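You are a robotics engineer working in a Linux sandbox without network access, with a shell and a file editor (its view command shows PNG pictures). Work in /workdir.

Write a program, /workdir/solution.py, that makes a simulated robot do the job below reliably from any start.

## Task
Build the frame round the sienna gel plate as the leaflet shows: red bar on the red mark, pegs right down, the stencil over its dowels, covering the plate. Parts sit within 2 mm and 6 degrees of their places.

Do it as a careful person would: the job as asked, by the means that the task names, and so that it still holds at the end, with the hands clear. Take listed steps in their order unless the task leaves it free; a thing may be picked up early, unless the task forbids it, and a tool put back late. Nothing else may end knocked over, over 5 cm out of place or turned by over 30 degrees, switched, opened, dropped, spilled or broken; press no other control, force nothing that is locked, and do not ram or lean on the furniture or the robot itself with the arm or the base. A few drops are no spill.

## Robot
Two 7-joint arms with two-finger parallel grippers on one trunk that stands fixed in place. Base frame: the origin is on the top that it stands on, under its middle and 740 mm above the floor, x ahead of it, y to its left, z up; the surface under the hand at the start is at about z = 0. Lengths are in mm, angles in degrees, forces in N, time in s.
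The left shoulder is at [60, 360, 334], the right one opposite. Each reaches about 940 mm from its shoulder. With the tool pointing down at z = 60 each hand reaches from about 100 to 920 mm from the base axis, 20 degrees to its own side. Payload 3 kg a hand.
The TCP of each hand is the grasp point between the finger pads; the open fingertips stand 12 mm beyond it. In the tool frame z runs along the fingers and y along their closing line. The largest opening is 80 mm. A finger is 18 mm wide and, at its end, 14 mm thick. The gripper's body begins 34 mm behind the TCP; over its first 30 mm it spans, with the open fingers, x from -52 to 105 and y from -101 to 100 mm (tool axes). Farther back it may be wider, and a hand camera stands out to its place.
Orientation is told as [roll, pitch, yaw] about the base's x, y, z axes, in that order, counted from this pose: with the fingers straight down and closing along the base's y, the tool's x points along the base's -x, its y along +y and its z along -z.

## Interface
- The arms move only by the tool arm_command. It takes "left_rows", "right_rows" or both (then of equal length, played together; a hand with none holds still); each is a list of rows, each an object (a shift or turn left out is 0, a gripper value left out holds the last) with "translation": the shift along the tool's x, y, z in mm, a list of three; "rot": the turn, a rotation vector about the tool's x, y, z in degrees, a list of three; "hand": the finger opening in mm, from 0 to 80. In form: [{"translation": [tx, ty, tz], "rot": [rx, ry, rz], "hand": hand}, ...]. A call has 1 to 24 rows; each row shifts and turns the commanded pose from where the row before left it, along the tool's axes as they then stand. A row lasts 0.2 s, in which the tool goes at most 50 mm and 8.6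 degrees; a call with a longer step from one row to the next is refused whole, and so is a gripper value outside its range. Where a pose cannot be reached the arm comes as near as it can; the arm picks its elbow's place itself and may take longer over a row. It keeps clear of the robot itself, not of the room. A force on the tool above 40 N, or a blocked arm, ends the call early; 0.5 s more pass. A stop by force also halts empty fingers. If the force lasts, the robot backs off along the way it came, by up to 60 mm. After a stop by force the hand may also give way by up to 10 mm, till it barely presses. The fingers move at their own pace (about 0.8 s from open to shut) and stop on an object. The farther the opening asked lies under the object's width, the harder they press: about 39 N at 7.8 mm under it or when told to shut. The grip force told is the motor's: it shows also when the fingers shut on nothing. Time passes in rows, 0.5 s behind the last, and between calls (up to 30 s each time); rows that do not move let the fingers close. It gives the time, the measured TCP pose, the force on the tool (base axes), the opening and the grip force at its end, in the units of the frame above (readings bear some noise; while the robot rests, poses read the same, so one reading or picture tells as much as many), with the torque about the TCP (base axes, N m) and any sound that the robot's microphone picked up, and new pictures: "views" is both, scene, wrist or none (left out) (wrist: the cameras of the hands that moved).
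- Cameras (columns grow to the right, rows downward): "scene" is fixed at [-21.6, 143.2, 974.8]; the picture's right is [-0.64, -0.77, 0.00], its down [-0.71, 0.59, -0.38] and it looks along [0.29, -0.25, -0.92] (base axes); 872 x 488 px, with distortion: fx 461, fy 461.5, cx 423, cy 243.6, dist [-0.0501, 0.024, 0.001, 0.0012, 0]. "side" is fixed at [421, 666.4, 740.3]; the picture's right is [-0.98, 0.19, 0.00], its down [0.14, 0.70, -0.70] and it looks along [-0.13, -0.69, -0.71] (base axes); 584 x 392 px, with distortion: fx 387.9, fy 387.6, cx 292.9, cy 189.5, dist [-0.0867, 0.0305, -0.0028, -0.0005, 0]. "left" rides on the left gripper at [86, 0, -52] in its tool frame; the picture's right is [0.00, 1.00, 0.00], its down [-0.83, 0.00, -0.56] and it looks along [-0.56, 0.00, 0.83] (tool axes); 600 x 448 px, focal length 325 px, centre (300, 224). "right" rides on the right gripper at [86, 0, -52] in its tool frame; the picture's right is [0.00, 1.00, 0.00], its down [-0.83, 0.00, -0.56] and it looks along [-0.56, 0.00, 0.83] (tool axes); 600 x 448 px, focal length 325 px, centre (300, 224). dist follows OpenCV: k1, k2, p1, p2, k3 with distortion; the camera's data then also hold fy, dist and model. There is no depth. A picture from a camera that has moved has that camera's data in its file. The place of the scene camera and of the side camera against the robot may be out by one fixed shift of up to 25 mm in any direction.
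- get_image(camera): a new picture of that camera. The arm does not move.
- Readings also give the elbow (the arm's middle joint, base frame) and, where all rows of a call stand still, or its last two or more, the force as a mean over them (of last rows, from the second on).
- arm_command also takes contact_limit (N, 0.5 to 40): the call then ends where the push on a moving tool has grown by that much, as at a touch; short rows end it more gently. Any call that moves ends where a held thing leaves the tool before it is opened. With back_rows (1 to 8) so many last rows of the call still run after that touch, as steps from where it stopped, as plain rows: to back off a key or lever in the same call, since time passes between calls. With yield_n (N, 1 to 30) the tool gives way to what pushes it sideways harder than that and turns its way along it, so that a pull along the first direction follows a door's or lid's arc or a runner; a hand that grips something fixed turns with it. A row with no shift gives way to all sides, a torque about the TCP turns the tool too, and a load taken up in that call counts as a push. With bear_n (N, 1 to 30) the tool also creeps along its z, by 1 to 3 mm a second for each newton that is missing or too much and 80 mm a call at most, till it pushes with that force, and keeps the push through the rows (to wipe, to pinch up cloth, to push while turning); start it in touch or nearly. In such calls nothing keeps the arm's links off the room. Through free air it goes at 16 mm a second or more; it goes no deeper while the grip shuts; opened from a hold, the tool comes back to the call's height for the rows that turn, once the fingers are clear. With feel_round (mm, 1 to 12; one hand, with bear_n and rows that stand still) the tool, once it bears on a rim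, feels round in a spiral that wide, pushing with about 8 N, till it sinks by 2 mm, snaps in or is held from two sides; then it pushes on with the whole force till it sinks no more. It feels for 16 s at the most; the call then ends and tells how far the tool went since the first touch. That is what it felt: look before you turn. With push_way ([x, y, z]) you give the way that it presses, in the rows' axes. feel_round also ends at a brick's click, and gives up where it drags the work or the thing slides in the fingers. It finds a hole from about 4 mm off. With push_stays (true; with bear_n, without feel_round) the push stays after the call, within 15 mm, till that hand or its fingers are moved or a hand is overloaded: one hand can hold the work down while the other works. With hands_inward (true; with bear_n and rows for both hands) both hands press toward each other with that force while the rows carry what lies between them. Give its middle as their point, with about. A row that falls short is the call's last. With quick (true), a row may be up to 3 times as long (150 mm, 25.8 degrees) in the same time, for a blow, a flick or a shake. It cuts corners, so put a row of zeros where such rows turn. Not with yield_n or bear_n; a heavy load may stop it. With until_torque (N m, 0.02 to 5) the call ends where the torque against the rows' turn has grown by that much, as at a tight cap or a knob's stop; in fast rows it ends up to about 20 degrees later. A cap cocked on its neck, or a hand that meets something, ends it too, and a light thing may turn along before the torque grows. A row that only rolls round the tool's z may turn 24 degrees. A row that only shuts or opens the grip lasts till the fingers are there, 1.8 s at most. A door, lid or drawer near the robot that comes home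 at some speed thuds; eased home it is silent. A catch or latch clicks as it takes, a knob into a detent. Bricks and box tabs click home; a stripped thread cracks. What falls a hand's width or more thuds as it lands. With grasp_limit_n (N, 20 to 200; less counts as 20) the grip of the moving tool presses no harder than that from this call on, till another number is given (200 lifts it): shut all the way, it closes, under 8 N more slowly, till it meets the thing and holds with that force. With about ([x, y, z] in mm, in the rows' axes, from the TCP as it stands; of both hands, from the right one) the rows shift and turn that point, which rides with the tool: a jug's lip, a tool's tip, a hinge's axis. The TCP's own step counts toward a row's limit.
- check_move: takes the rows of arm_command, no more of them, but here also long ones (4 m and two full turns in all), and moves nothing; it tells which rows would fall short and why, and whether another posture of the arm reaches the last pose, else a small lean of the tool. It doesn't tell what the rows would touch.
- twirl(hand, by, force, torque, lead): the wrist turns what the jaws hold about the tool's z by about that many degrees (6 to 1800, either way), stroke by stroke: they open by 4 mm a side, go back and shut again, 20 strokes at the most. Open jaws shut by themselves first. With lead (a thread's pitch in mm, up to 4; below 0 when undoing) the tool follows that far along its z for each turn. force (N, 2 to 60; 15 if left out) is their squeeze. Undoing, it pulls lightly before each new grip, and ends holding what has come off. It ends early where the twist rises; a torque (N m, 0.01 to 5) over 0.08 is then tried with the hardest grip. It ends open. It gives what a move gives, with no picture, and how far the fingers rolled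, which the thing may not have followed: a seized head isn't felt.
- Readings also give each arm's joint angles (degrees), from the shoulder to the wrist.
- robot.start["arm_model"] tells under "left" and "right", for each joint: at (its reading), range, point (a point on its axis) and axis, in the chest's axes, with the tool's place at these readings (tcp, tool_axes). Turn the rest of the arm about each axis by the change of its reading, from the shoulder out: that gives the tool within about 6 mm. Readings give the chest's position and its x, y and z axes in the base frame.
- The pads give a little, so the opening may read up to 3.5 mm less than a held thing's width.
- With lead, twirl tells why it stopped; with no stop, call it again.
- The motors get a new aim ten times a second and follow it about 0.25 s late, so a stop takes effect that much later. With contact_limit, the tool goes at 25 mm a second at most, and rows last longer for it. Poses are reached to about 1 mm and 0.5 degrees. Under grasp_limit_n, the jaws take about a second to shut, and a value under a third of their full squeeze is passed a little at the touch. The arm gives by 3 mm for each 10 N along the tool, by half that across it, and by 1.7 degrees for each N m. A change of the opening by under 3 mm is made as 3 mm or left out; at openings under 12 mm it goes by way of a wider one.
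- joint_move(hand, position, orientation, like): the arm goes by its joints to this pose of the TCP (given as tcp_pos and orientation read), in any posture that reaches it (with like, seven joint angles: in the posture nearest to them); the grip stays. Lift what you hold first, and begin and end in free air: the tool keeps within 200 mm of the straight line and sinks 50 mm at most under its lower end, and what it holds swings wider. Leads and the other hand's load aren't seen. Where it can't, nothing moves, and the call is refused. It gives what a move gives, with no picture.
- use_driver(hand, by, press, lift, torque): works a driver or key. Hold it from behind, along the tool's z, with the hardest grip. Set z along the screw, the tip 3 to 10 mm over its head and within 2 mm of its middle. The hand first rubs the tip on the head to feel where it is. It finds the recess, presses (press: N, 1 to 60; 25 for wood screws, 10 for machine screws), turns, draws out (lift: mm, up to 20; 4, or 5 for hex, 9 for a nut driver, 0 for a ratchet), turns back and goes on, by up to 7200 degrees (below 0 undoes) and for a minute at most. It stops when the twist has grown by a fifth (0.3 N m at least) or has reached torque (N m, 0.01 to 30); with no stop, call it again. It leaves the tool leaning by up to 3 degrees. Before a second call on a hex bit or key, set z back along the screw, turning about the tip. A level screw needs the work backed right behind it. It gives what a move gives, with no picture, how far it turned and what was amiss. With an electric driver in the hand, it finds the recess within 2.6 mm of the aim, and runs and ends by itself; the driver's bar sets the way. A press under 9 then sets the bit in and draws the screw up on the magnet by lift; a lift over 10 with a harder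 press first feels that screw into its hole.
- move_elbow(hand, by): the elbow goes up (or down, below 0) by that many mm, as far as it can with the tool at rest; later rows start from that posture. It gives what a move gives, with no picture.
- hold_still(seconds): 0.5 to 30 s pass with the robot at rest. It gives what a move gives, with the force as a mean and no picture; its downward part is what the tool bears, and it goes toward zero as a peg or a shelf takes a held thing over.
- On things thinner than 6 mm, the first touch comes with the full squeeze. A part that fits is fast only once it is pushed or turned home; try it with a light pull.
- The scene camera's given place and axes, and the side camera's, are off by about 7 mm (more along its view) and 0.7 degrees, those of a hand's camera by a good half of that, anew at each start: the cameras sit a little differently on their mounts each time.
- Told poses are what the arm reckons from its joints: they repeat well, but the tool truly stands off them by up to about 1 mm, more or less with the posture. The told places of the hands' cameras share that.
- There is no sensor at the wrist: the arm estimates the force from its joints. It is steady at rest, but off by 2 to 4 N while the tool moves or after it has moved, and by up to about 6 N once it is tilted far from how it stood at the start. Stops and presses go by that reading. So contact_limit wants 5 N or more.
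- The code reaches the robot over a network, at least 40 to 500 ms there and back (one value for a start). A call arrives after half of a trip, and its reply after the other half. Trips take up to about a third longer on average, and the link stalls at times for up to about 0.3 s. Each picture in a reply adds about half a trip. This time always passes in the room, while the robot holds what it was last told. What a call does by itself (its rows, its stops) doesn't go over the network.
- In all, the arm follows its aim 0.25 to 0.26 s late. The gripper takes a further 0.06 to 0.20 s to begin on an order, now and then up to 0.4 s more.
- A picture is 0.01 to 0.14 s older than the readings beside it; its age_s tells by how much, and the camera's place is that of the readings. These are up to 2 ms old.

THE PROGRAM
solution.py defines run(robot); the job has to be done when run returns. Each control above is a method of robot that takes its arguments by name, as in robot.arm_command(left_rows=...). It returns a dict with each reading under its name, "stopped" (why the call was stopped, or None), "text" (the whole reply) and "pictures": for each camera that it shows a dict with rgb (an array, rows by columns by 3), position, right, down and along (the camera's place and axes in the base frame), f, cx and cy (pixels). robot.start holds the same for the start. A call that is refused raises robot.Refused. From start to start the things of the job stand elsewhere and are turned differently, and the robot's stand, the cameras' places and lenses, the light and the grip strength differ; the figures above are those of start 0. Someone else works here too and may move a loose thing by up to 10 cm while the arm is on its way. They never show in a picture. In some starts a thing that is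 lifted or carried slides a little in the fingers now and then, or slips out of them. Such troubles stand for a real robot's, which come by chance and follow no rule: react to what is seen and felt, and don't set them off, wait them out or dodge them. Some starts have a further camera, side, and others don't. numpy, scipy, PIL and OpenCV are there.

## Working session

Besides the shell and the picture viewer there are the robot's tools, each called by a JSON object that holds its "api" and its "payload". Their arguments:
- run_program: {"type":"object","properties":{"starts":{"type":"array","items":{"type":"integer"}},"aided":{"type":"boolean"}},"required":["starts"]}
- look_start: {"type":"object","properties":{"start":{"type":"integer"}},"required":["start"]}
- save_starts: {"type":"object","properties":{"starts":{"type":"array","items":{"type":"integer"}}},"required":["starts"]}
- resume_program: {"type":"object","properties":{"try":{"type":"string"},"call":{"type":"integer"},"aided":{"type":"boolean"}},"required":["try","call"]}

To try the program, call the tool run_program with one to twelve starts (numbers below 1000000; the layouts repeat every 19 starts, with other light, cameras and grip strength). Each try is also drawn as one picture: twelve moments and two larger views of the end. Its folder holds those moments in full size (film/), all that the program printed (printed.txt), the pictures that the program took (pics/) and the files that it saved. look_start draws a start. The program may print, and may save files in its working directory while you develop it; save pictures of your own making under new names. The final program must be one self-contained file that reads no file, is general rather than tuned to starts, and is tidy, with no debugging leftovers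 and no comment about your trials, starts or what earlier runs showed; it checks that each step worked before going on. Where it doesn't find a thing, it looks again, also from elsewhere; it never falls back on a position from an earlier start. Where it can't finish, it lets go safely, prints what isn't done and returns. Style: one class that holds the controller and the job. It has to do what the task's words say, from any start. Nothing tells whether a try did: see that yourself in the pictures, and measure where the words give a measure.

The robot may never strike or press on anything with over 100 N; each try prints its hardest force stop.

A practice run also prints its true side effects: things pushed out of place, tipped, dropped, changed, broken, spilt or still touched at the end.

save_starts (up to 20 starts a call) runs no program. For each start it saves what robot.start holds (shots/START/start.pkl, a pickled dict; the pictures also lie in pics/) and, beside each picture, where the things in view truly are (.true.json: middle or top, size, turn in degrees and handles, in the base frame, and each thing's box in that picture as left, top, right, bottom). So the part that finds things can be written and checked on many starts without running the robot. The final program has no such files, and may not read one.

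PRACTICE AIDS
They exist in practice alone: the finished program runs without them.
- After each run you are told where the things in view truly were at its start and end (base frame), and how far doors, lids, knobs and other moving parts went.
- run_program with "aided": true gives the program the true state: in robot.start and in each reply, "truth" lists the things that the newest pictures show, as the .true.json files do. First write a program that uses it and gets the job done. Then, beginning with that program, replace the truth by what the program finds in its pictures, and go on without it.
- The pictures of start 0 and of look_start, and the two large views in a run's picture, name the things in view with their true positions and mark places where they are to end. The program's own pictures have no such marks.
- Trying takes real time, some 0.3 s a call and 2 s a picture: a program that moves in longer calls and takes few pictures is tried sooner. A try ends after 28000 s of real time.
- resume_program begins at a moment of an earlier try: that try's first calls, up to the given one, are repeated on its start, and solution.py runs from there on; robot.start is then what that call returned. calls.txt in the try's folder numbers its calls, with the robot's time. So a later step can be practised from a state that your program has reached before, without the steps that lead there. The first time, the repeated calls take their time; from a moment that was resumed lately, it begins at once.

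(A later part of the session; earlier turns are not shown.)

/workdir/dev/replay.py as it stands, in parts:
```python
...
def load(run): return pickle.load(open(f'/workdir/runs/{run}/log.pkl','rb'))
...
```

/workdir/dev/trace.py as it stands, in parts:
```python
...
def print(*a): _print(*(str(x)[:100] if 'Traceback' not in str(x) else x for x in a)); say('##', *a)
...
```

```bash
cd /workdir && grep -v note_parts runs/042_start54/trace.txt | sed -n '/plan: peg/,/plan: dowel/p' | cut -c1-200 | head -90
```

```text
 141  277s plan: peg (245.8 -316.9 29.5|z -0.00 0.00 1.00|x0) -> left cost 1.9 open 34 grip (245.8 -316.9 51.7|z -0.13 -0.22 -0.97|x60) put (384.2 -52.3 55.8|z -0.13 -0.22 -0.97|x60)
 143  284s look_again: peg (245.5 -316.1 29.5|z 0.00 0.00 1.00|x-0) q0.73 ERR[0.5 0.9 -0.5] t0/0
 146  289s look_again: peg (245.4 -316.6 29.4|z 0.00 0.00 1.00|x-0) q0.64 ERR[0.4 0.4 -0.6] t0/0
 147  290s grasp: left w14.4 f36 held (6.1 0.0 21.7|z -0.26 -0.00 -0.97|x61)
 148  292s ways_round: [444.4 -292.7] [445.1 -52.7]
## Fitting a peg: the peg is not seen in the fingers
 162  314s recover: done
 165  318s plan: peg (390.5 33.7 29.6|z 0.00 -0.00 1.00|x45) -> right cost 0.0 open 34 grip (390.5 33.7 49.9|z 0.00 0.00 -1.00|x-90) put (384.2 -52.3 53.9|z 0.00 -0.00 -1.00|x-90)
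 167  326s look_again: peg (388.2 36.1 29.6|z 0.00 -0.00 1.00|x45) q0.44 ERR[-0.8 -11.9 10.6] t0/80 !!
## Fitting a peg: the peg is not where it was seen
 172  333s recover: hover q0.29 (388.5 34.7 29.6|z -0.00 -0.00 1.00|x45) ERR[-0.5 -13.3 10.6] t0/80 !!
 178  343s reaches: left NO (245.7 -366.6 49.8|z 0.00 0.00 -1.00|x30) (384.2 -52.3 53.9|z -0.00 0.00 -1.00|x30) left hand would fall short: row 7, 8, 9 (row 7: the arm would meet the other arm; short 
 179  343s reaches: left NO (245.7 -366.6 49.8|z 0.00 0.00 -1.00|x135) (384.2 -52.3 53.9|z -0.00 0.00 -1.00|x135) left hand would fall short: row 7, 8, 9 (row 7: the arm would meet the other arm; shor
 180  343s reaches: left NO (245.7 -366.6 49.8|z 0.00 0.00 -1.00|x-15) (384.2 -52.3 53.9|z -0.00 0.00 -1.00|x-15) left hand would fall short: row 7, 8, 9 (row 7: the arm would meet the other arm; shor
 181  343s reaches: left NO (245.7 -366.6 49.8|z 0.00 0.00 -1.00|x30) (384.2 -52.3 53.9|z -0.00 0.00 -1.00|x45) left hand would fall short: row 7, 8, 9 (row 7: the arm would meet the other arm; short 
 182  343s reaches: left NO (245.7 -366.6 49.8|z 0.00 0.00 -1.00|x135) (384.2 -52.3 53.9|z 0.00 0.00 -1.00|x120) left hand would fall short: row 7, 8, 9 (row 7: the arm would meet the other arm; short
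 183  343s reaches: left NO (245.7 -366.6 49.8|z 0.00 0.00 -1.00|x-15) (384.2 -52.3 53.9|z -0.00 0.00 -1.00|x-0) left hand would fall short: row 7, 8, 9 (row 7: the arm would meet the other arm; short
 184  343s reaches: left NO (245.7 -366.6 49.8|z 0.00 0.00 -1.00|x-30) (384.2 -52.3 53.9|z -0.00 0.00 -1.00|x-15) left hand would fall short: row 7, 8, 9 (row 7: the arm would meet the other arm; shor
 185  343s plan: peg (245.7 -366.6 29.5|z -0.00 0.00 1.00|x0) -> left cost 2.5 open 34 grip (245.7 -366.6 51.7|z -0.18 -0.18 -0.97|x45) put (384.2 -52.3 55.8|z -0.18 -0.18 -0.97|x45)
 187  350s look_again: peg (245.7 -366.3 29.5|z 0.00 0.00 1.00|x0) q0.71 ERR[0.7 0.7 -0.5] t0/0
 190  356s look_again: peg (246.1 -366.2 29.5|z -0.00 0.00 1.00|x0) q0.64 ERR[1.1 0.8 -0.5] t0/0
 191  357s grasp: left w14.4 f36 held (6.6 0.0 21.4|z -0.26 0.00 -0.97|x46)
 192  358s ways_round: [443.8 -293.0] [444.6 -53.0]
 197  367s fit_load: peg held (6.6 -0.4 21.1|z -0.26 0.01 -0.97|x46) w14.4 ERR[0.8 0.2 0.8] t0/1
 217  394s push_down: short 0.2 off [-0.1 0.5 0.3]
 222  404s measure: peg err mean [-0.2 -0.6 -0.0] max 0.7 base [320.3 -143.0 23.8] ERR[-0.0 -0.4 -0.8] t1/1
 223  404s reaches: left NO (245.4 -416.5 51.7|z -0.22 -0.13 -0.97|x30) (256.5 -233.1 55.4|z -0.22 -0.13 -0.97|x30) left hand would fall short: row 7, 9 (row 7: the arm would meet the other arm; short
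 224  404s reaches: left NO (245.4 -416.5 49.8|z 0.00 0.00 -1.00|x120) (256.5 -233.1 53.5|z -0.00 0.00 -1.00|x120) left hand would fall short: row 6, 7, 8, 9, 10, 11, 12, 13, 14, 15, 16 (row 6: the ar
 225  404s reaches: left NO (245.4 -416.5 49.8|z 0.00 0.00 -1.00|x-0) (256.5 -233.1 53.5|z -0.00 0.00 -1.00|x0) left hand would fall short: row 5, 6, 7, 8, 9, 10, 11, 12 (row 5: the arm would meet the
 226  404s reaches: left NO (245.4 -416.5 51.7|z -0.22 -0.13 -0.97|x30) (256.5 -233.1 55.4|z -0.18 -0.18 -0.97|x45) left hand would fall short: row 7, 9 (row 7: the arm would meet the other arm; short
 227  404s reaches: left NO (245.4 -416.5 49.8|z 0.00 0.00 -1.00|x-45) (256.5 -233.1 53.5|z -0.00 0.00 -1.00|x-30) left hand would fall short: row 5, 6, 7, 8, 9, 10, 11, 12, 13 (row 5: the arm would m
 228  404s reaches: left NO (245.4 -416.5 49.8|z 0.00 0.00 -1.00|x120) (256.5 -233.1 53.5|z -0.00 0.00 -1.00|x105) left hand would fall short: row 6, 7, 8, 9, 10, 11, 12, 13, 14, 15, 16 (row 6: the ar
 229  404s reaches: left NO (245.4 -416.5 49.8|z 0.00 0.00 -1.00|x-0) (256.5 -233.1 53.5|z -0.00 0.00 -1.00|x15) left hand would fall short: row 5, 6, 7, 8, 9, 10, 11 (row 5: the arm would meet the ot
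 230  404s plan: peg (245.4 -416.5 29.5|z -0.00 0.00 1.00|x0) -> left cost 4.4 open 34 grip (245.4 -416.5 52.3|z -0.32 -0.19 -0.93|x30) put (256.5 -233.1 56.0|z -0.32 -0.19 -0.93|x30) !!
 233  414s look_again: peg (246.0 -416.3 29.5|z 0.00 0.00 1.00|x-0) q0.66 ERR[1.0 0.7 -0.5] t0/0
 236  420s look_again: peg (246.1 -416.4 29.6|z 0.00 0.00 1.00|x-0) q0.63 ERR[1.1 0.6 -0.4] t0/0
 237  421s grasp: left w14.4 f36 held (9.1 0.0 21.2|z -0.37 0.00 -0.93|x32)
 238  422s ways_round: [256.1 -293.3]
 242  428s fit_load: peg held (9.0 0.2 21.2|z -0.38 -0.01 -0.93|x32) w14.4 ERR[0.6 0.7 -0.3] t1/1
 264  458s push_down: short -0.6 off [0.0 0.1 -0.5]
 270  470s measure: peg err mean [-0.0 -0.0 -0.3] max 0.4 base [320.1 -142.9 23.9] ERR[0.4 -0.1 -1.0] t1/0
 271  470s reaches: left NO (245.2 -466.4 52.3|z -0.00 -0.37 -0.93|x90) (256.0 -53.0 56.1|z -0.19 -0.32 -0.93|x60) left hand would fall short: row 6, 7, 8, 9, 10, 11, 12, 13, 14, 15, 16 (row 6: the ar
 272  470s reaches: left NO (245.2 -466.4 52.3|z -0.00 -0.37 -0.93|x90) (256.0 -53.0 56.1|z -0.26 -0.27 -0.93|x45) left hand would fall short: row 6, 7, 8, 9, 10, 11, 12, 13, 14, 15, 16 (row 6: the ar
 273  470s reaches: left NO (245.2 -466.4 52.7|z -0.00 -0.50 -0.87|x90) (256.0 -53.0 56.5|z -0.25 -0.43 -0.87|x60) left hand would fall short: row 6, 7, 8, 9, 10, 11, 12, 13, 14, 15, 16 (row 6: the ar
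 276  475s plan: peg (245.2 -466.4 29.5|z -0.00 -0.00 1.00|x-0) -> right cost 4.0 open 34 grip (245.2 -466.4 52.7|z -0.62 0.17 -0.77|x165) put (256.0 -53.0 56.5|z -0.62 -0.17 -0.77|x-165)
 278  480s look_again: peg (245.3 -466.8 29.5|z -0.00 0.00 1.00|x-0) q0.75 ERR[0.3 0.2 -0.5] t0/0
 281  486s look_again: peg (245.2 -466.8 29.5|z -0.00 0.00 1.00|x0) q0.64 ERR[0.2 0.2 -0.5] t0/0
 282  487s grasp: right w14.4 f36 held (-14.8 0.0 17.5|z 0.64 -0.01 -0.77|x161)
 283  488s ways_round: [204.8 -53.0]
 288  497s fit_load: peg held (-17.5 -0.1 15.5|z 0.78 -0.01 -0.63|x-157) w14.4 ERR[2.9 0.8 0.0] t11/1 !!
 290  501s fit_load: peg held (-17.1 -0.1 15.2|z 0.78 -0.01 -0.63|x-157) w14.4 ERR[3.4 0.5 -0.6] t0/11 !!
 299  512s push_down: short 21.7 off [-0.7 -0.3 21.8] !!
 314  547s push_down: short -0.3 off [-0.3 -0.4 -0.3]
 319  555s fit: track_base base q0.85 [-0.6 0.7 -1.8 -0.1 -0.1 0.0]
 319  555s measure: peg err mean [-0.9 -0.6 3.6] max 3.8 base [319.3 -142.1 23.9] ERR[11.9 3.7 -9.2] t2/77 !! !!
 336  581s push_down: short 4.3 off [-0.0 1.0 4.9] !!
## Fitting a peg: the peg is not seen in its place
 340  590s recover: done
 344  594s plan: peg (247.1 -53.0 57.5|z 0.00 -0.00 1.00|x-0) -> left cost 0.0 open 34 grip (247.1 -53.0 77.8|z 0.00 0.00 -1.00|x75) put (255.1 -53.2 54.0|z 0.00 -0.00 -1.00|x75)
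## Fitting a peg: the peg rests otherwise than it seemed
 348  604s recover: hover q0.53 (234.2 -56.0 46.4|z 0.98 0.17 0.14|x11) ERR[-1.8 0.0 1.4] t82/71 !!
 349  604s plan: peg (234.2 -56.0 46.4|z 0.98 0.17 0.14|x10) -> left cost 1.3 open 34 grip (223.3 -57.8 54.2|z 0.00 0.00 -1.00|x-170) put (435.0 13.5 124.6|z 0.00 -0.60 -0.80|x90)
 351  610s look_again: peg (234.7 -56.1 46.5|z 0.96 0.24 0.14|x10) q0.69 ERR[-1.3 -0.1 1.5] t82/71 !!
 354  615s look_again: peg (232.3 -56.7 46.5|z 0.96 0.25 0.14|x10) q0.49 ERR[-3.7 -0.7 1.5] t82/71 !!
 355  616s grasp: left w6.8 f36 held (-8.5 0.0 7.6|z -0.99 0.01 -0.13|x-176)
 356  618s ways_round: [203.9 18.0]
## Fitting a peg: the peg is not seen in the fingers
## [stop] 364 stopped in row 13 (left hand): the force on the tool changed by as much as was asked; the commanded pose now l
 368  637s recover: done
 369  637s reaches: left NO (344.7 44.1 26.8|z 0.00 0.00 -1.00|x91) (435.0 13.5 124.5|z 0.00 -0.61 -0.80|x90) left hand would fall short: row 1, 2, 3, 4, 5, 6, 7, 9 (row 1: joint 6, 7 at its end (1 is
 370  637s reaches: left NO (344.7 44.1 26.8|z 0.00 0.00 -1.00|x91) (439.6 12.7 124.5|z -0.21 -0.57 -0.80|x70) left hand would fall short: row 1, 2, 3, 4, 5, 6, 7, 9, 15, 16 (row 1: joint 6, 7 at its 
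 371  637s reaches: left NO (344.7 44.1 28.4|z 0.00 -0.21 -0.98|x91) (435.0 14.4 125.8|z 0.00 -0.76 -0.65|x90) left hand would fall short: row 1, 2 (row 1: joint 6, 7 at its end (1 is at the shoulder)
 372  637s reaches: left NO (344.7 44.1 28.4|z 0.00 -0.21 -0.98|x91) (439.9 13.6 125.8|z -0.26 -0.71 -0.65|x70) left hand would fall short: row 1, 2, 15, 16 (row 1: joint 6, 7 at its end (1 is at the 
 372  637s plan: peg (344.8 33.1 19.0|z 0.02 -0.99 0.13|x-89) -> none !!
 375  644s plan: peg (344.8 33.1 19.0|z 0.02 -0.99 0.13|x-89) -> right cost 0.1 open 34 grip (344.8 33.1 26.8|z 0.00 0.00 -1.00|x-89) put (344.7 77.1 26.8|z 0.00 -0.00 -1.00|x-89)
 377  651s look_again: peg (343.8 28.5 19.2|z -0.02 -0.99 0.13|x-89) q0.77 ERR[-0.2 0.5 0.2] t82/80
 380  656s look_again: peg (343.8 28.5 19.5|z -0.02 -0.99 0.13|x-89) q0.60 ERR[-0.2 0.5 0.5] t82/80
 381  657s grasp: right w14.8 f35 held (0.3 0.0 7.4|z 0.99 0.01 -0.13|x-3)
 391  673s plan: peg (344.7 77.1 19.0|z 0.02 -0.99 0.13|x-89) -> left cost 0.2 open 34 grip (344.5 88.1 26.8|z 0.00 0.00 -1.00|x91) put (435.0 13.5 124.5|z 0.00 -0.61 -0.80|x90)
 393  679s look_again: peg (343.2 76.2 18.6|z 0.03 -0.99 0.13|x-89) q0.79 ERR[0.2 0.2 -0.4] t82/80
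 396  684s look_again: peg (343.6 76.6 19.0|z 0.03 -0.99 0.13|x-89) q0.47 ERR[0.6 0.6 -0.0] t82/80
 397  685s grasp: left w6.4 f36 held (-10.6 0.0 8.4|z -0.99 0.00 -0.14|x178)
 401  690s fit_load: peg held (-10.2 0.0 8.1|z -0.99 0.00 -0.15|x178) w6.4 ERR[0.3 0.3 -0.5] t44/42
 404  698s fit: hand_over peg q0.53 [0.1 -0.4 -0.2 0.0 -0.0 -0.0]
 407  703s grasp: right w14.4 f36 held (0.1 0.0 22.4|z 0.00 -0.00 -1.00|x0)
 412  715s ways_round: [254.8 7.0]
 416  721s fit_load: peg held (0.0 0.1 22.9|z 0.00 -0.00 -1.00|x-75) w14.4 ERR[-0.0 0.5 -0.7] t0/2
 436  748s push_down: short -0.6 off [-0.0 -0.3 -0.4]
 441  758s measure: peg err mean [-0.1 -0.1 -0.5] max 0.6 base [319.2 -142.7 24.0] ERR[0.2 0.4 -1.1] t0/0
 442  758s plan: peg (389.5 47.4 19.0|z 0.02 0.99 0.14|x89) -> right cost 0.0 open 34 grip (389.4 36.4 26.8|z 0.00 0.00 -1.00|x-91) put (435.0 -13.5 124.6|z 0.00 0.60 -0.80|x-90)
```

```bash
cd /workdir && python - <<'E'
import pickle, numpy as np
log=pickle.load(open('/workdir/runs/042_start46/log.pkl','rb'))
for i in list(range(5,22))+list(range(41,50)):
    n,k,r=log[i]
    if 'right_tcp_pos' in r and ('right_rows' in k or k.get('hand')=='right'):
        print(i,n, r['right_tcp_pos'], r['right_orientation'], 'el',r['right_elbow'], r['right_joint angles'], r['right_force'])
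print(log[45][2]['text'][:500]); print(np.round([r['translation']+r['rot'] for r in log[45][1]['right_rows'][:6]],1))
print(log[0][2]['right_joint angles'])
E
grep -l "blocked" runs/0[234]*/trace.txt; grep -h "\[stop\].*blocked" runs/0[234]*/trace.txt | cut -c1-120
```

```text
5 arm_command [372.1, 8.2, 198.0] [-0.3, 34.0, -0.5] el [143.9, -218.0, 616.0] [77.2, 17.3, -37.4, 119.6, 31.5, 77.9, 23.4] [-0.6, 0.5, 2.0]
6 arm_command [372.2, 8.3, 199.3] [-0.2, 34.0, 0.1] el [144.1, -219.0, 615.9] [77.2, 17.3, -37.4, 119.5, 31.2, 78.1, 23.2] [-1.9, -0.4, 1.0]
7 arm_command [371.4, -0.3, 229.9] [-0.2, 34.0, 0.1] el [139.1, -241.1, 628.0] [77.2, 12.8, -38.0, 119.8, 28.1, 80.4, 25.5] [-0.2, -1.3, 0.3]
8 joint_move [479.7, -480.4, 329.8] [0.1, 0.1, -20.0] el [9.0, -509.9, 620.0] [45.9, -34.9, -55.6, 137.5, -30.7, 67.3, 28.6] [-0.7, 0.0, -2.5]
14 arm_command [387.4, -271.7, 248.5] [-0.2, 33.7, -0.3] el [110.8, -432.1, 648.9] [71.6, -17.1, -58.8, 139.8, -4.6, 82.0, 20.5] [1.4, 2.0, 0.6]
15 arm_command [387.3, -271.8, 248.5] [0.1, 34.2, 0.4] el [112.0, -429.1, 648.8] [72.0, -16.6, -59.1, 139.5, -4.3, 82.4, 19.6] [-2.3, 1.1, 1.3]
16 arm_command [387.3, -271.8, 248.5] [0.1, 34.2, 0.4] el [112.0, -429.1, 648.8] [72.0, -16.6, -59.1, 139.5, -4.3, 82.4, 19.6] [-2.3, 1.1, 1.2]
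17 joint_move [480.4, -479.6, 330.2] [0.0, 0.0, -19.9] el [8.9, -521.9, 613.1] [48.5, -37.0, -57.4, 137.2, -33.0, 68.6, 30.4] [-0.5, -1.4, -1.8]
45 arm_command [476.1, -452.7, 320.8] [-0.2, 0.2, -11.4] el [11.0, -511.1, 619.0] [47.1, -35.5, -54.1, 140.0, -31.2, 66.3, 23.9] [-1.1, -0.3, -3.1]
47 arm_command [380.2, 167.5, 120.5] [-0.2, 0.1, 5.0] el [124.0, -139.0, 566.1] [82.3, 31.1, -24.6, 111.7, 19.0, 41.3, 41.4] [-1.7, -0.2, -2.2]
48 arm_command [379.7, 169.3, 102.9] [0.2, -0.2, 5.0] el [127.1, -131.9, 558.0] [81.6, 33.0, -23.5, 111.7, 20.0, 39.0, 40.8] [-0.1, -2.1, -0.5]
49 arm_command [381.0, 170.2, 69.6] [0.0, -0.1, 5.5] el [129.9, -116.1, 538.9] [81.1, 37.4, -22.7, 110.3, 23.0, 36.7, 38.5] [-0.4, 1.2, -2.0]
time_s: 103.3
left_tcp_pos: [480.4, 499.2, 329.7]
left_orientation: [0.1, 0.2, 20.1]
left_force: [0.2, -1.6, -0.1]
left_wrist_torque: [0.13, -0.1, 0.09]
left_grip_width: 79.6
left_grip_force: 0.1
left_joint angles: [-5.5, -18.1, -12.1, 138.0, -4.3, 60.0, 5.3]
left_elbow: [37.1, 375.1, 658.8]
right_tcp_pos: [476.1, -452.7, 320.8]
right_orientation: [-0.2, 0.2, -11.4]
right_force: [-1.1, -0.3, -3.1]
right_wrist_torque: [0.01, -0.09, 0.02]
right_grip_width: 49.9
right_grip_force: 0.1
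right_joint an
[[ 0.   0.   0.   0.   0.   0. ]
 [10.5 19.2  7.  -0.  -0.  -6.8]
 [ 8.1 20.3  7.  -0.  -0.  -6.8]
 [ 5.6 21.1  7.  -0.  -0.  -6.8]
 [ 3.1 21.6  7.  -0.  -0.  -6.8]
 [ 0.5 21.8  7.  -0.  -0.  -6.8]]
[63.3, -20.7, -42.8, 142.2, -17.1, 54.4, 32.6]
runs/026_start10/trace.txt
runs/026_start18/trace.txt
runs/029_start4/trace.txt
runs/031_start33/trace.txt
runs/042_start46/trace.txt
## [stop] 261 stopped in row 11 (right hand): the arm was blocked; the commanded pose is now the measured one
## [stop] 326 stopped in row 20 (right hand): the arm was blocked; the commanded pose is now the measured one
## [stop] 327 stopped in row 3 (right hand): the arm was blocked (forearm on something outside); the commanded pose is n
## [stop] 328 stopped in row 6 (right hand): the arm was blocked (forearm on something outside); the commanded pose is n
## [stop] 329 stopped in row 3 (right hand): the arm was blocked (forearm on something outside); the commanded pose is n
## [stop] 330 stopped in row 5 (right hand): the arm was blocked (forearm on something outside); the commanded pose is n
## [stop] 331 stopped in row 5 (right hand): the arm was blocked (forearm on something outside); the commanded pose is n
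## [stop] 364 stopped in row 17 (right hand): the arm was blocked; the commanded pose is now the measured one
## [stop] 366 stopped in row 3 (right hand): the arm was blocked (forearm on something outside); the commanded pose is n
## [stop] 374 stopped in row 18 (right hand): the arm was blocked; the commanded pose is now the measured one
## [stop] 375 stopped (right hand): the arm was blocked; the commanded pose is now the measured one
## [stop] 727 stopped (left hand): the arm was blocked (hand on something outside); the commanded pose is now the measur
## [stop] 729 stopped (left hand): the arm was blocked (hand on something outside); the commanded pose is now the measur
## [stop] 731 stopped (left hand): the arm was blocked; the commanded pose is now the measured one
## [stop] 733 stopped (left hand): the arm was blocked; the commanded pose is now the measured one
## [stop] 735 stopped (left hand): the arm was blocked (hand on something outside); the commanded pose is now the measur
## [stop] 737 stopped (left hand): the arm was blocked; the commanded pose is now the measured one
## [stop] 739 stopped (left hand): the arm was blocked; the commanded pose is now the measured one
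## [stop] 741 stopped (left hand): the arm was blocked; the commanded pose is now the measured one
## [stop] 743 stopped (left hand): the arm was blocked; the commanded pose is now the measured one
## [stop] 745 stopped (left hand): the arm was blocked (hand on something outside); the commanded pose is now the measur
## [stop] 747 stopped (left hand): the arm was blocked; the commanded pose is now the measured one
## [stop] 749 stopped (left hand): the arm was blocked; the commanded pose is now the measured one
## [stop] 751 stopped (left hand): the arm was blocked (hand on something outside); the commanded pose is now the measur
## [stop] 753 stopped (left hand): the arm was blocked; the commanded pose is now the measured one
## [stop] 45 stopped in row 4 (right hand): the arm was blocked (forearm on something outside); the commanded pose is no
```

View /workdir/start0/pics/000_side.png

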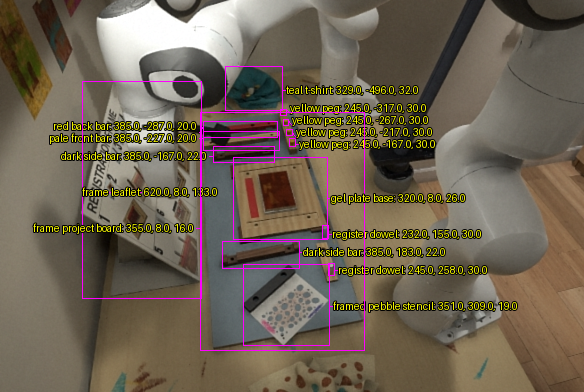

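```bash
cd /workdir && python - <<'E'
import pickle, numpy as np, glob
for d in sorted(glob.glob('runs/039_*')+glob.glob('runs/042_*')+glob.glob('runs/030_*')):
    log=pickle.load(open(d+'/log.pkl','rb'))
    by=[t for t in log[0][2]['truth'] if 'leaflet' in t['name']]
    by=by[0]['centre'][1] if by else 0
    L=[r for n,k,r in log if 'right_elbow' in r]
    jm=[r for n,k,r in log if n=='joint_move' and k['hand']=='right']
    print(d[5:], by, 'R0',np.round(log[0][2]['right_joint angles']).astype(int), 'L0',np.round(log[0][2]['left_joint angles'])[:3].astype(int), 'park',np.round(jm[-1]['right_joint angles']).astype(int)[:3], 'min el', round(min(r['right_elbow'][1] for r in L)-by), 'L', round(max(r['left_elbow'][1] for r in L)), sum(n=='move_elbow' for n,k,r in log))
E
```

```text
030_start11 8.0 R0 [  5   2   2 117   0  61   7] L0 [ 11 -12   7] park [-16 -19   0] min el -365 L 375 0
030_start13 8.0 R0 [  7 -21   7 136   3  64  12] L0 [-10 -18  27] park [ -8 -19  -8] min el -376 L 433 0
030_start14 -92.0 R0 [ -8 -10   0 129   0  61  -8] L0 [24 12  4] park [-19 -12  -8] min el -286 L 422 0
030_start15 -92.0 R0 [ -9 -17   2 147   1  50  -8] L0 [27 20  5] park [-23 -12  -5] min el -281 L 596 0
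030_start17 -92.0 R0 [-17 -20   1 137   0  63 -16] L0 [34  4  4] park [-27 -12  -1] min el -280 L 454 0
030_start7 8.0 R0 [ 17 -10   6 140   1  49  22] L0 [12  1  5] park [ -2 -19 -13] min el -462 L 386 0
039_start38 8.0 R0 [  7   8   3 115   0  57  10] L0 [14 -8  6] park [-15 -19  -1] min el -365 L 378 0
039_start39 -92.0 R0 [  2 -24   1 148   0  56   2] L0 [24  5  7] park [-12 -12 -15] min el -292 L 413 0
039_start40 -3.0 R0 [ 13  -2   4 121   0  60  17] L0 [ 5 -6  5] park [ -3 -19 -12] min el -373 L 412 0
039_start41 8.0 R0 [  9  -2   4 118   0  64  14] L0 [15  3  4] park [-10 -19  -6] min el -373 L 450 0
039_start42 8.0 R0 [  4  -2   3 120   0  62   8] L0 [ 9 12  5] park [-15 -19  -1] min el -368 L 496 0
039_start43 8.0 R0 [  5   6   3 119   0  55   8] L0 [  5 -13   5] park [-17 -19   1] min el -365 L 373 0
042_start44 8.0 R0 [ 12  -4   6 129   1  55  17] L0 [ 8 -5  4] park [ -4 -19 -11] min el -382 L 389 0
042_start46 8.0 R0 [ 63 -21 -43 142 -17  54  33] L0 [  8 -12   7] park [ 43 -33 -54] min el -530 L 375 0
042_start47 8.0 R0 [ 15  -4   6 130   0  54  20] L0 [ -1 -11  16] park [ -3 -19 -13] min el -385 L 360 0
042_start48 8.0 R0 [ 14   4   5 118   0  58  19] L0 [12 -4  5] park [ -4 -19 -12] min el -406 L 379 0
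042_start49 8.0 R0 [  5   7   5 110  -1  63  10] L0 [ 7 -1  4] park [-24 -19   8] min el -366 L 374 0
042_start50 8.0 R0 [ 13  15   4 108  -1  57  17] L0 [1 2 2] park [-17 -19   1] min el -365 L 378 0
042_start51 8.0 R0 [  6 -15   7 139   2  56  12] L0 [ 6 -5  6] park [ -9 -19  -6] min el -376 L 373 0
042_start52 -92.0 R0 [  0 -18   2 150   1  49   1] L0 [19 12  4] park [-17 -12 -10] min el -288 L 430 0
042_start53 -92.0 R0 [ -6 -43   2 160   2  63  -6] L0 [29  1  6] park [ -1 -14 -25] min el -456 L 489 2
042_start54 -142.0 R0 [-86 -46   0 157   0  68 -86] L0 [38  9  5] park [-98 -18  62] min el -356 L 546 3
042_start56 8.0 R0 [  5   6   4 108   0  66   8] L0 [  5 -12   4] park [-24 -19   7] min el -500 L 572 3
042_start64 8.0 R0 [ 12  -1   4 131   0  50  16] L0 [  8 -12   8] park [ -4 -19 -11] min el -383 L 470 1
```

```bash
cd /workdir && python - <<'E'
import pickle, numpy as np, glob
for d,by in (('042_start56',8),('030_start7',8),('042_start53',-92),('042_start54',-142),('029_start4',8),('028_start18',8)):
    log=pickle.load(open('runs/'+d+'/log.pkl','rb')); print(d)
    for i,(n,k,r) in enumerate(log):
        if 'right_elbow' in r and r['right_elbow'][1]-by<-440 and ('right_rows' in k or k.get('hand')=='right' or n=='start') and d!='029_start4':
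            print('  ',i,n, np.round(r['right_tcp_pos']), np.round(r['right_orientation']), 'el',np.round(r['right_elbow']), np.round(r['right_joint angles']).astype(int))
E
grep -v note_parts runs/042_start56/trace.txt | grep -A14 'rests otherwise' | cut -c1-190
```

```text
042_start56
   423 arm_command [440. -13. 123.] [  0. -45. 110.] el [ 315. -492.  490.] [-43  55  68 140 -16  18 -80]
   424 arm_command [440. -13. 122.] [  0. -45. 110.] el [ 315. -491.  490.] [-43  55  68 140 -16  18 -80]
   431 arm_command [440. -13. 122.] [  0. -45. 110.] el [ 315. -491.  490.] [-43  55  68 140 -16  18 -80]
   432 arm_command [ 453. -201.  240.] [ -0.   0. 110.] el [ 121. -481.  631.] [-96  28 118 147 -32  51 -64]
   433 arm_command [ 453. -201.  240.] [ -0.   0. 110.] el [ 121. -481.  631.] [-96  28 118 147 -32  51 -64]
030_start7
   312 arm_command [ 436. -109.  218.] [  0. -45.  90.] el [ 255. -446.  581.] [ -43   31   58  127 -145  -32   70]
   313 arm_command [ 436. -109.  230.] [  0. -45.  90.] el [ 253. -454.  580.] [ -46   32   63  125 -151  -33   77]
042_start53
   157 arm_command [ 472. -200.  241.] [   0.   -0. -180.] el [ 175. -548.  575.] [ -80   44  104  141  -49   63 -123]
   158 arm_command [ 472. -200.  241.] [   0.   -0. -180.] el [ 175. -548.  575.] [ -80   44  104  141  -49   63 -123]
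042_start54
029_start4
028_start18
   414 arm_command [403.  -7. 179.] [149. -90. -39.] el [ 301. -463.  529.] [ -39   45   61  137   69   57 -154]
   415 arm_command [403.  -7. 179.] [147. -90. -37.] el [ 301. -464.  529.] [ -39   45   61  138   69   57 -155]
   421 arm_command [403.  -7. 179.] [141. -90. -32.] el [ 301. -464.  529.] [ -39   45   61  138   69   57 -155]
   422 arm_command [426. -73. 179.] [144. -90. -34.] el [ 279. -487.  540.] [ -46   42   58  138   62   64 -152]
## Fitting a dowel: the dowel rests otherwise than it seemed
 399  751s recover: hover q0.69 (185.7 267.8 6.0|z 1.00 0.02 0.00|x2) ERR[0.7 -0.2 -0.0] t90/90
 399  751s plan: dowel (185.7 267.8 6.0|z 1.00 0.02 0.00|x1) -> none !!
 399  751s plan: dowel (185.7 267.8 6.0|z -1.00 -0.02 -0.00|x1) -> none !!
 400  751s plan: dowel (185.7 267.8 6.0|z -1.00 -0.02 -0.00|x1) -> right cost 3.0 open 30 grip (185.7 267.8 16.3|z -0.37 -0.01 -0.93|x1) put (302.0 206.0 28.7|z -0.37 -0.01 -0.93|x1)
 402  755s look_again: dowel (186.3 268.7 6.0|z -1.00 -0.06 0.00|x-174) q0.54 ERR[1.3 0.7 0.0] t90/90
 406  762s grasp: right w10.6 f39 held (3.5 0.0 10.3|z -0.93 -0.01 0.37|x0)
## [stop] 411 stopped in row 13 (right hand): the force on the tool changed by as much as was asked; the commanded pose now 
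 414  773s plan: dowel (302.0 206.0 18.4|z -1.00 -0.02 0.00|x-179) -> right cost 0.6 open 30 grip (313.0 206.2 26.2|z 0.00 0.00 -1.00|x1) put (439.5 -12.5 122.7|z -0.24 0.66 -0.71|x-70)
 416  777s look_again: dowel (303.7 206.7 18.4|z -1.00 -0.01 -0.00|x1) q0.56 ERR[0.7 0.7 0.4] t90/90
 419  782s look_again: dowel (303.6 206.4 18.3|z -1.00 -0.02 -0.00|x1) q0.70 ERR[0.6 0.4 0.3] t90/90
 420  784s grasp: right w10.6 f39 held (-11.1 0.0 7.7|z -1.00 0.00 -0.00|x133)
 421  785s ways_round: [449.5 145.1]
 424  792s fit_load: dowel held (-11.1 -0.0 7.7|z -1.00 0.00 -0.00|x130) w10.6 ERR[0.3 -1.2 0.3] t45/45
 427  800s fit: hand_over dowel q0.59 [-1.2 -0.4 0.1 -0.0 -0.0 0.0]
```

```bash
cd /workdir && python - <<'E'
import pickle, numpy as np, glob
for d,idx in (('029_start4',range(360,377)),('026_start18',range(324,332))):
    log=pickle.load(open('runs/'+d+'/log.pkl','rb')); print(d)
    for i in idx:
        n,k,r=log[i]
        if 'right_elbow' in r and ('right_rows' in k or k.get('hand')=='right'):
            print('  ',i,n, np.round(r['right_tcp_pos']), np.round(r['right_orientation']), 'el',np.round(r['right_elbow']), np.round(r['right_joint angles']).astype(int), (r['stopped'] or '')[33:80])
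print('hand-overs')
for d in sorted(glob.glob('runs/03[0-9]_*')+glob.glob('runs/04*')):
    try: log=pickle.load(open(d+'/log.pkl','rb'))
    except Exception: continue
    seen=set()
    for i,(n,k,r) in enumerate(log):
        if 'right_elbow' in r and np.linalg.norm(np.subtract(r['right_tcp_pos'],r['left_tcp_pos']))<100:
            key=i//25
            if key in seen: continue
            seen.add(key); print(d[5:],i,'R',np.round(r['right_orientation']).astype(int),np.round(r['right_elbow']).astype(int),np.round(r['right_joint angles']).astype(int)[:3],'L',np.round(r['left_orientation']).astype(int),np.round(r['left_elbow']).astype(int))
E
```

```text
029_start4
   360 arm_command [456. 117.  26.] [ 0.  0. 13.] el [ 281. -200.  514.] [ 30  43  20 109 -25  33  54] 
   361 arm_command [456. 117.  26.] [ 0.  0. 13.] el [ 281. -199.  514.] [ 30  43  20 109 -25  33  54] 
   362 arm_command [456. 117.  46.] [ 0.  0. 13.] el [ 275. -206.  526.] [ 29  40  21 110 -24  35  53] 
   363 arm_command [456. 117. 176.] [ 0.  0. 13.] el [ 229. -240.  587.] [ 25  26  27 111 -15  47  47] 
   364 arm_command [440.  10. 180.] [ -2. -68.  90.] el [ 331. -533.  394.] [-46  72  62 139 -81 -10 -17] he arm was blocked; the commanded pose is now t
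   365 arm_command [440.  11. 205.] [ -2. -68.  90.] el [ 322. -545.  395.] [-49  73  66 140 -80  -6 -17] 
   366 arm_command [439.   4. 202.] [ -4. -68.  92.] el [ 316. -559.  376.] [-51  76  67 141 -79  -4 -21] e arm was blocked (forearm on something outside
   367 arm_command [441.   3. 156.] [ -4. -68.  92.] el [ 328. -545.  362.] [-47  77  60 138 -82  -8 -23] 
   368 arm_command [442.   3. 110.] [ -4. -68.  92.] el [ 336. -535.  336.] [-44  81  54 134 -83 -11 -26] 
   369 arm_command [443.   2.  88.] [ -3. -68.  91.] el [ 336. -535.  320.] [-44  84  53 134 -79 -10 -32] he force on the tool changed by as much as was 
   370 arm_command [443.   2.  88.] [ -4. -68.  92.] el [ 332. -539.  312.] [-45  85  53 134 -79  -9 -33] 
   371 arm_command [442.   2. 118.] [ -4. -68.  92.] el [ 333. -540.  339.] [-46  81  56 136 -78 -10 -31] 
   372 arm_command [442.   2. 118.] [ -4. -68.  92.] el [ 332. -540.  338.] [-46  81  56 136 -78 -10 -31] 
   373 arm_command [442.   2. 148.] [ -4. -68.  92.] el [ 328. -545.  358.] [-47  78  59 139 -77  -9 -29] 
   374 arm_command [ 474. -398.  300.] [ -0. -12.  -2.] el [  -9. -527.  606.] [-133   41  129  151  -42   52   27] he arm was blocked; the commanded pose is now t
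   375 joint_move [ 475. -398.  299.] [ -0. -12.  -2.] el [  -7. -527.  607.] [-133   41  128  151  -42   52   27]  blocked; the commanded pose is now the measure
026_start18
   324 arm_command [ 324. -169.   29.] [  -0.  -22. -179.] el [ 258. -393.  591.] [ -27   27   49  154  -24   31 -136] 
   325 arm_command [ 323. -169.   58.] [  -0.  -22. -179.] el [ 228. -393.  612.] [ -36   22   60  156  -17   35 -140] 
   326 arm_command [ 368. -380.  223.] [  0. -10.  61.] el [ -77. -528.  578.] [-146   50  129  169  -37   50  -42] he arm was blocked; the commanded pose is now t
   327 arm_command [ 368. -382.  223.] [ 0. -9. 60.] el [ -76. -515.  587.] [-148   48  132  170  -34   48  -43] e arm was blocked (forearm on something outside
   328 arm_command [ 376. -424.  242.] [ 1. -7. 36.] el [ -90. -528.  570.] [-148   52  129  166  -41   55  -19] e arm was blocked (forearm on something outside
   329 arm_command [ 376. -424.  242.] [ 0. -7. 36.] el [ -89. -515.  580.] [-151   50  131  166  -38   54  -21] e arm was blocked (forearm on something outside
   330 arm_command [ 379. -443.  250.] [ 0. -6. 26.] el [ -92. -514.  579.] [-152   50  131  164  -40   56  -12] e arm was blocked (forearm on something outside
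   331 arm_command [ 385. -469.  264.] [ 0. -4. 10.] el [ -92. -527.  570.] [-149   52  128  160  -43   61    3] e arm was blocked (forearm on something outside
hand-overs
030_start15 290 R [  0 -45  90] [ 141 -302  645] [ 47   3 -14] L [  0 -37 -90] [312 475 508]
030_start15 390 R [  0 -45  90] [ 142 -298  644] [ 49   4 -15] L [  0 -45 -90] [306 336 547]
030_start7 307 R [  0 -45  90] [ 306 -334  547] [ 0 35 20] L [  0 -45 -90] [130 277 642]
031_start33 630 R [  0 -41  90] [ 312 -466  513] [-38  48  60] L [  0 -40 -90] [127 296 647]
031_start33 669 R [  0 -45  90] [ 311 -351  543] [-6 37 26] L [  0 -45 -90] [196 382 630]
032_start22 91 R [44  0  0] [ 124 -302  649] [48  1 -7] L [  45    0 -180] [296 460 536]
032_start22 139 R [ -45    0 -180] [ 307 -488  505] [-43  52  68] L [-44   0   0] [124 303 649]
032_start22 296 R [ -45    0 -180] [ 329 -390  517] [-20  46  49] L [-45   0   0] [124 303 649]
032_start33 117 R [-45   0 180] [ 297 -463  534] [-41  46  71] L [-45   0   0] [123 303 649]
032_start33 187 R [45  0  0] [ 126 -304  649] [31  1 10] L [  45    0 -180] [327 389 520]
032_start35 395 R [  0 -34  90] [ 130 -303  648] [ 50   2 -12] L [  0 -45 -90] [332 411 508]
036_start33 28 R [  0 -45  70] [ 271 -460  563] [134 -42 -95] L [   0  -45 -110] [320 513 460]
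042_start53 126 R [45  0  0] [ 124 -303  649] [ 58   1 -16] L [  45    0 -180] [308 485 506]
042_start53 153 R [-45   0 180] [ 317 -519  458] [-47  62  69] L [-45   0   0] [123 304 650]
042_start54 404 R [  0 -45  90] [ 153 -326  645] [-27   5  61] L [  0 -37 -90] [264 374 589]
042_start54 455 R [  0 -37  90] [ 293 -432  551] [-34  40  62] L [ -1 -45 -89] [230 449 598]
042_start56 427 R [  0 -45 110] [ 315 -491  490] [-43  55  68] L [  0 -45 -70] [267 454 569]
042_start64 365 R [  0 -45  90] [ 305 -332  548] [ 0 35 20] L [ -1 -45 -89] [137 290 644]
```

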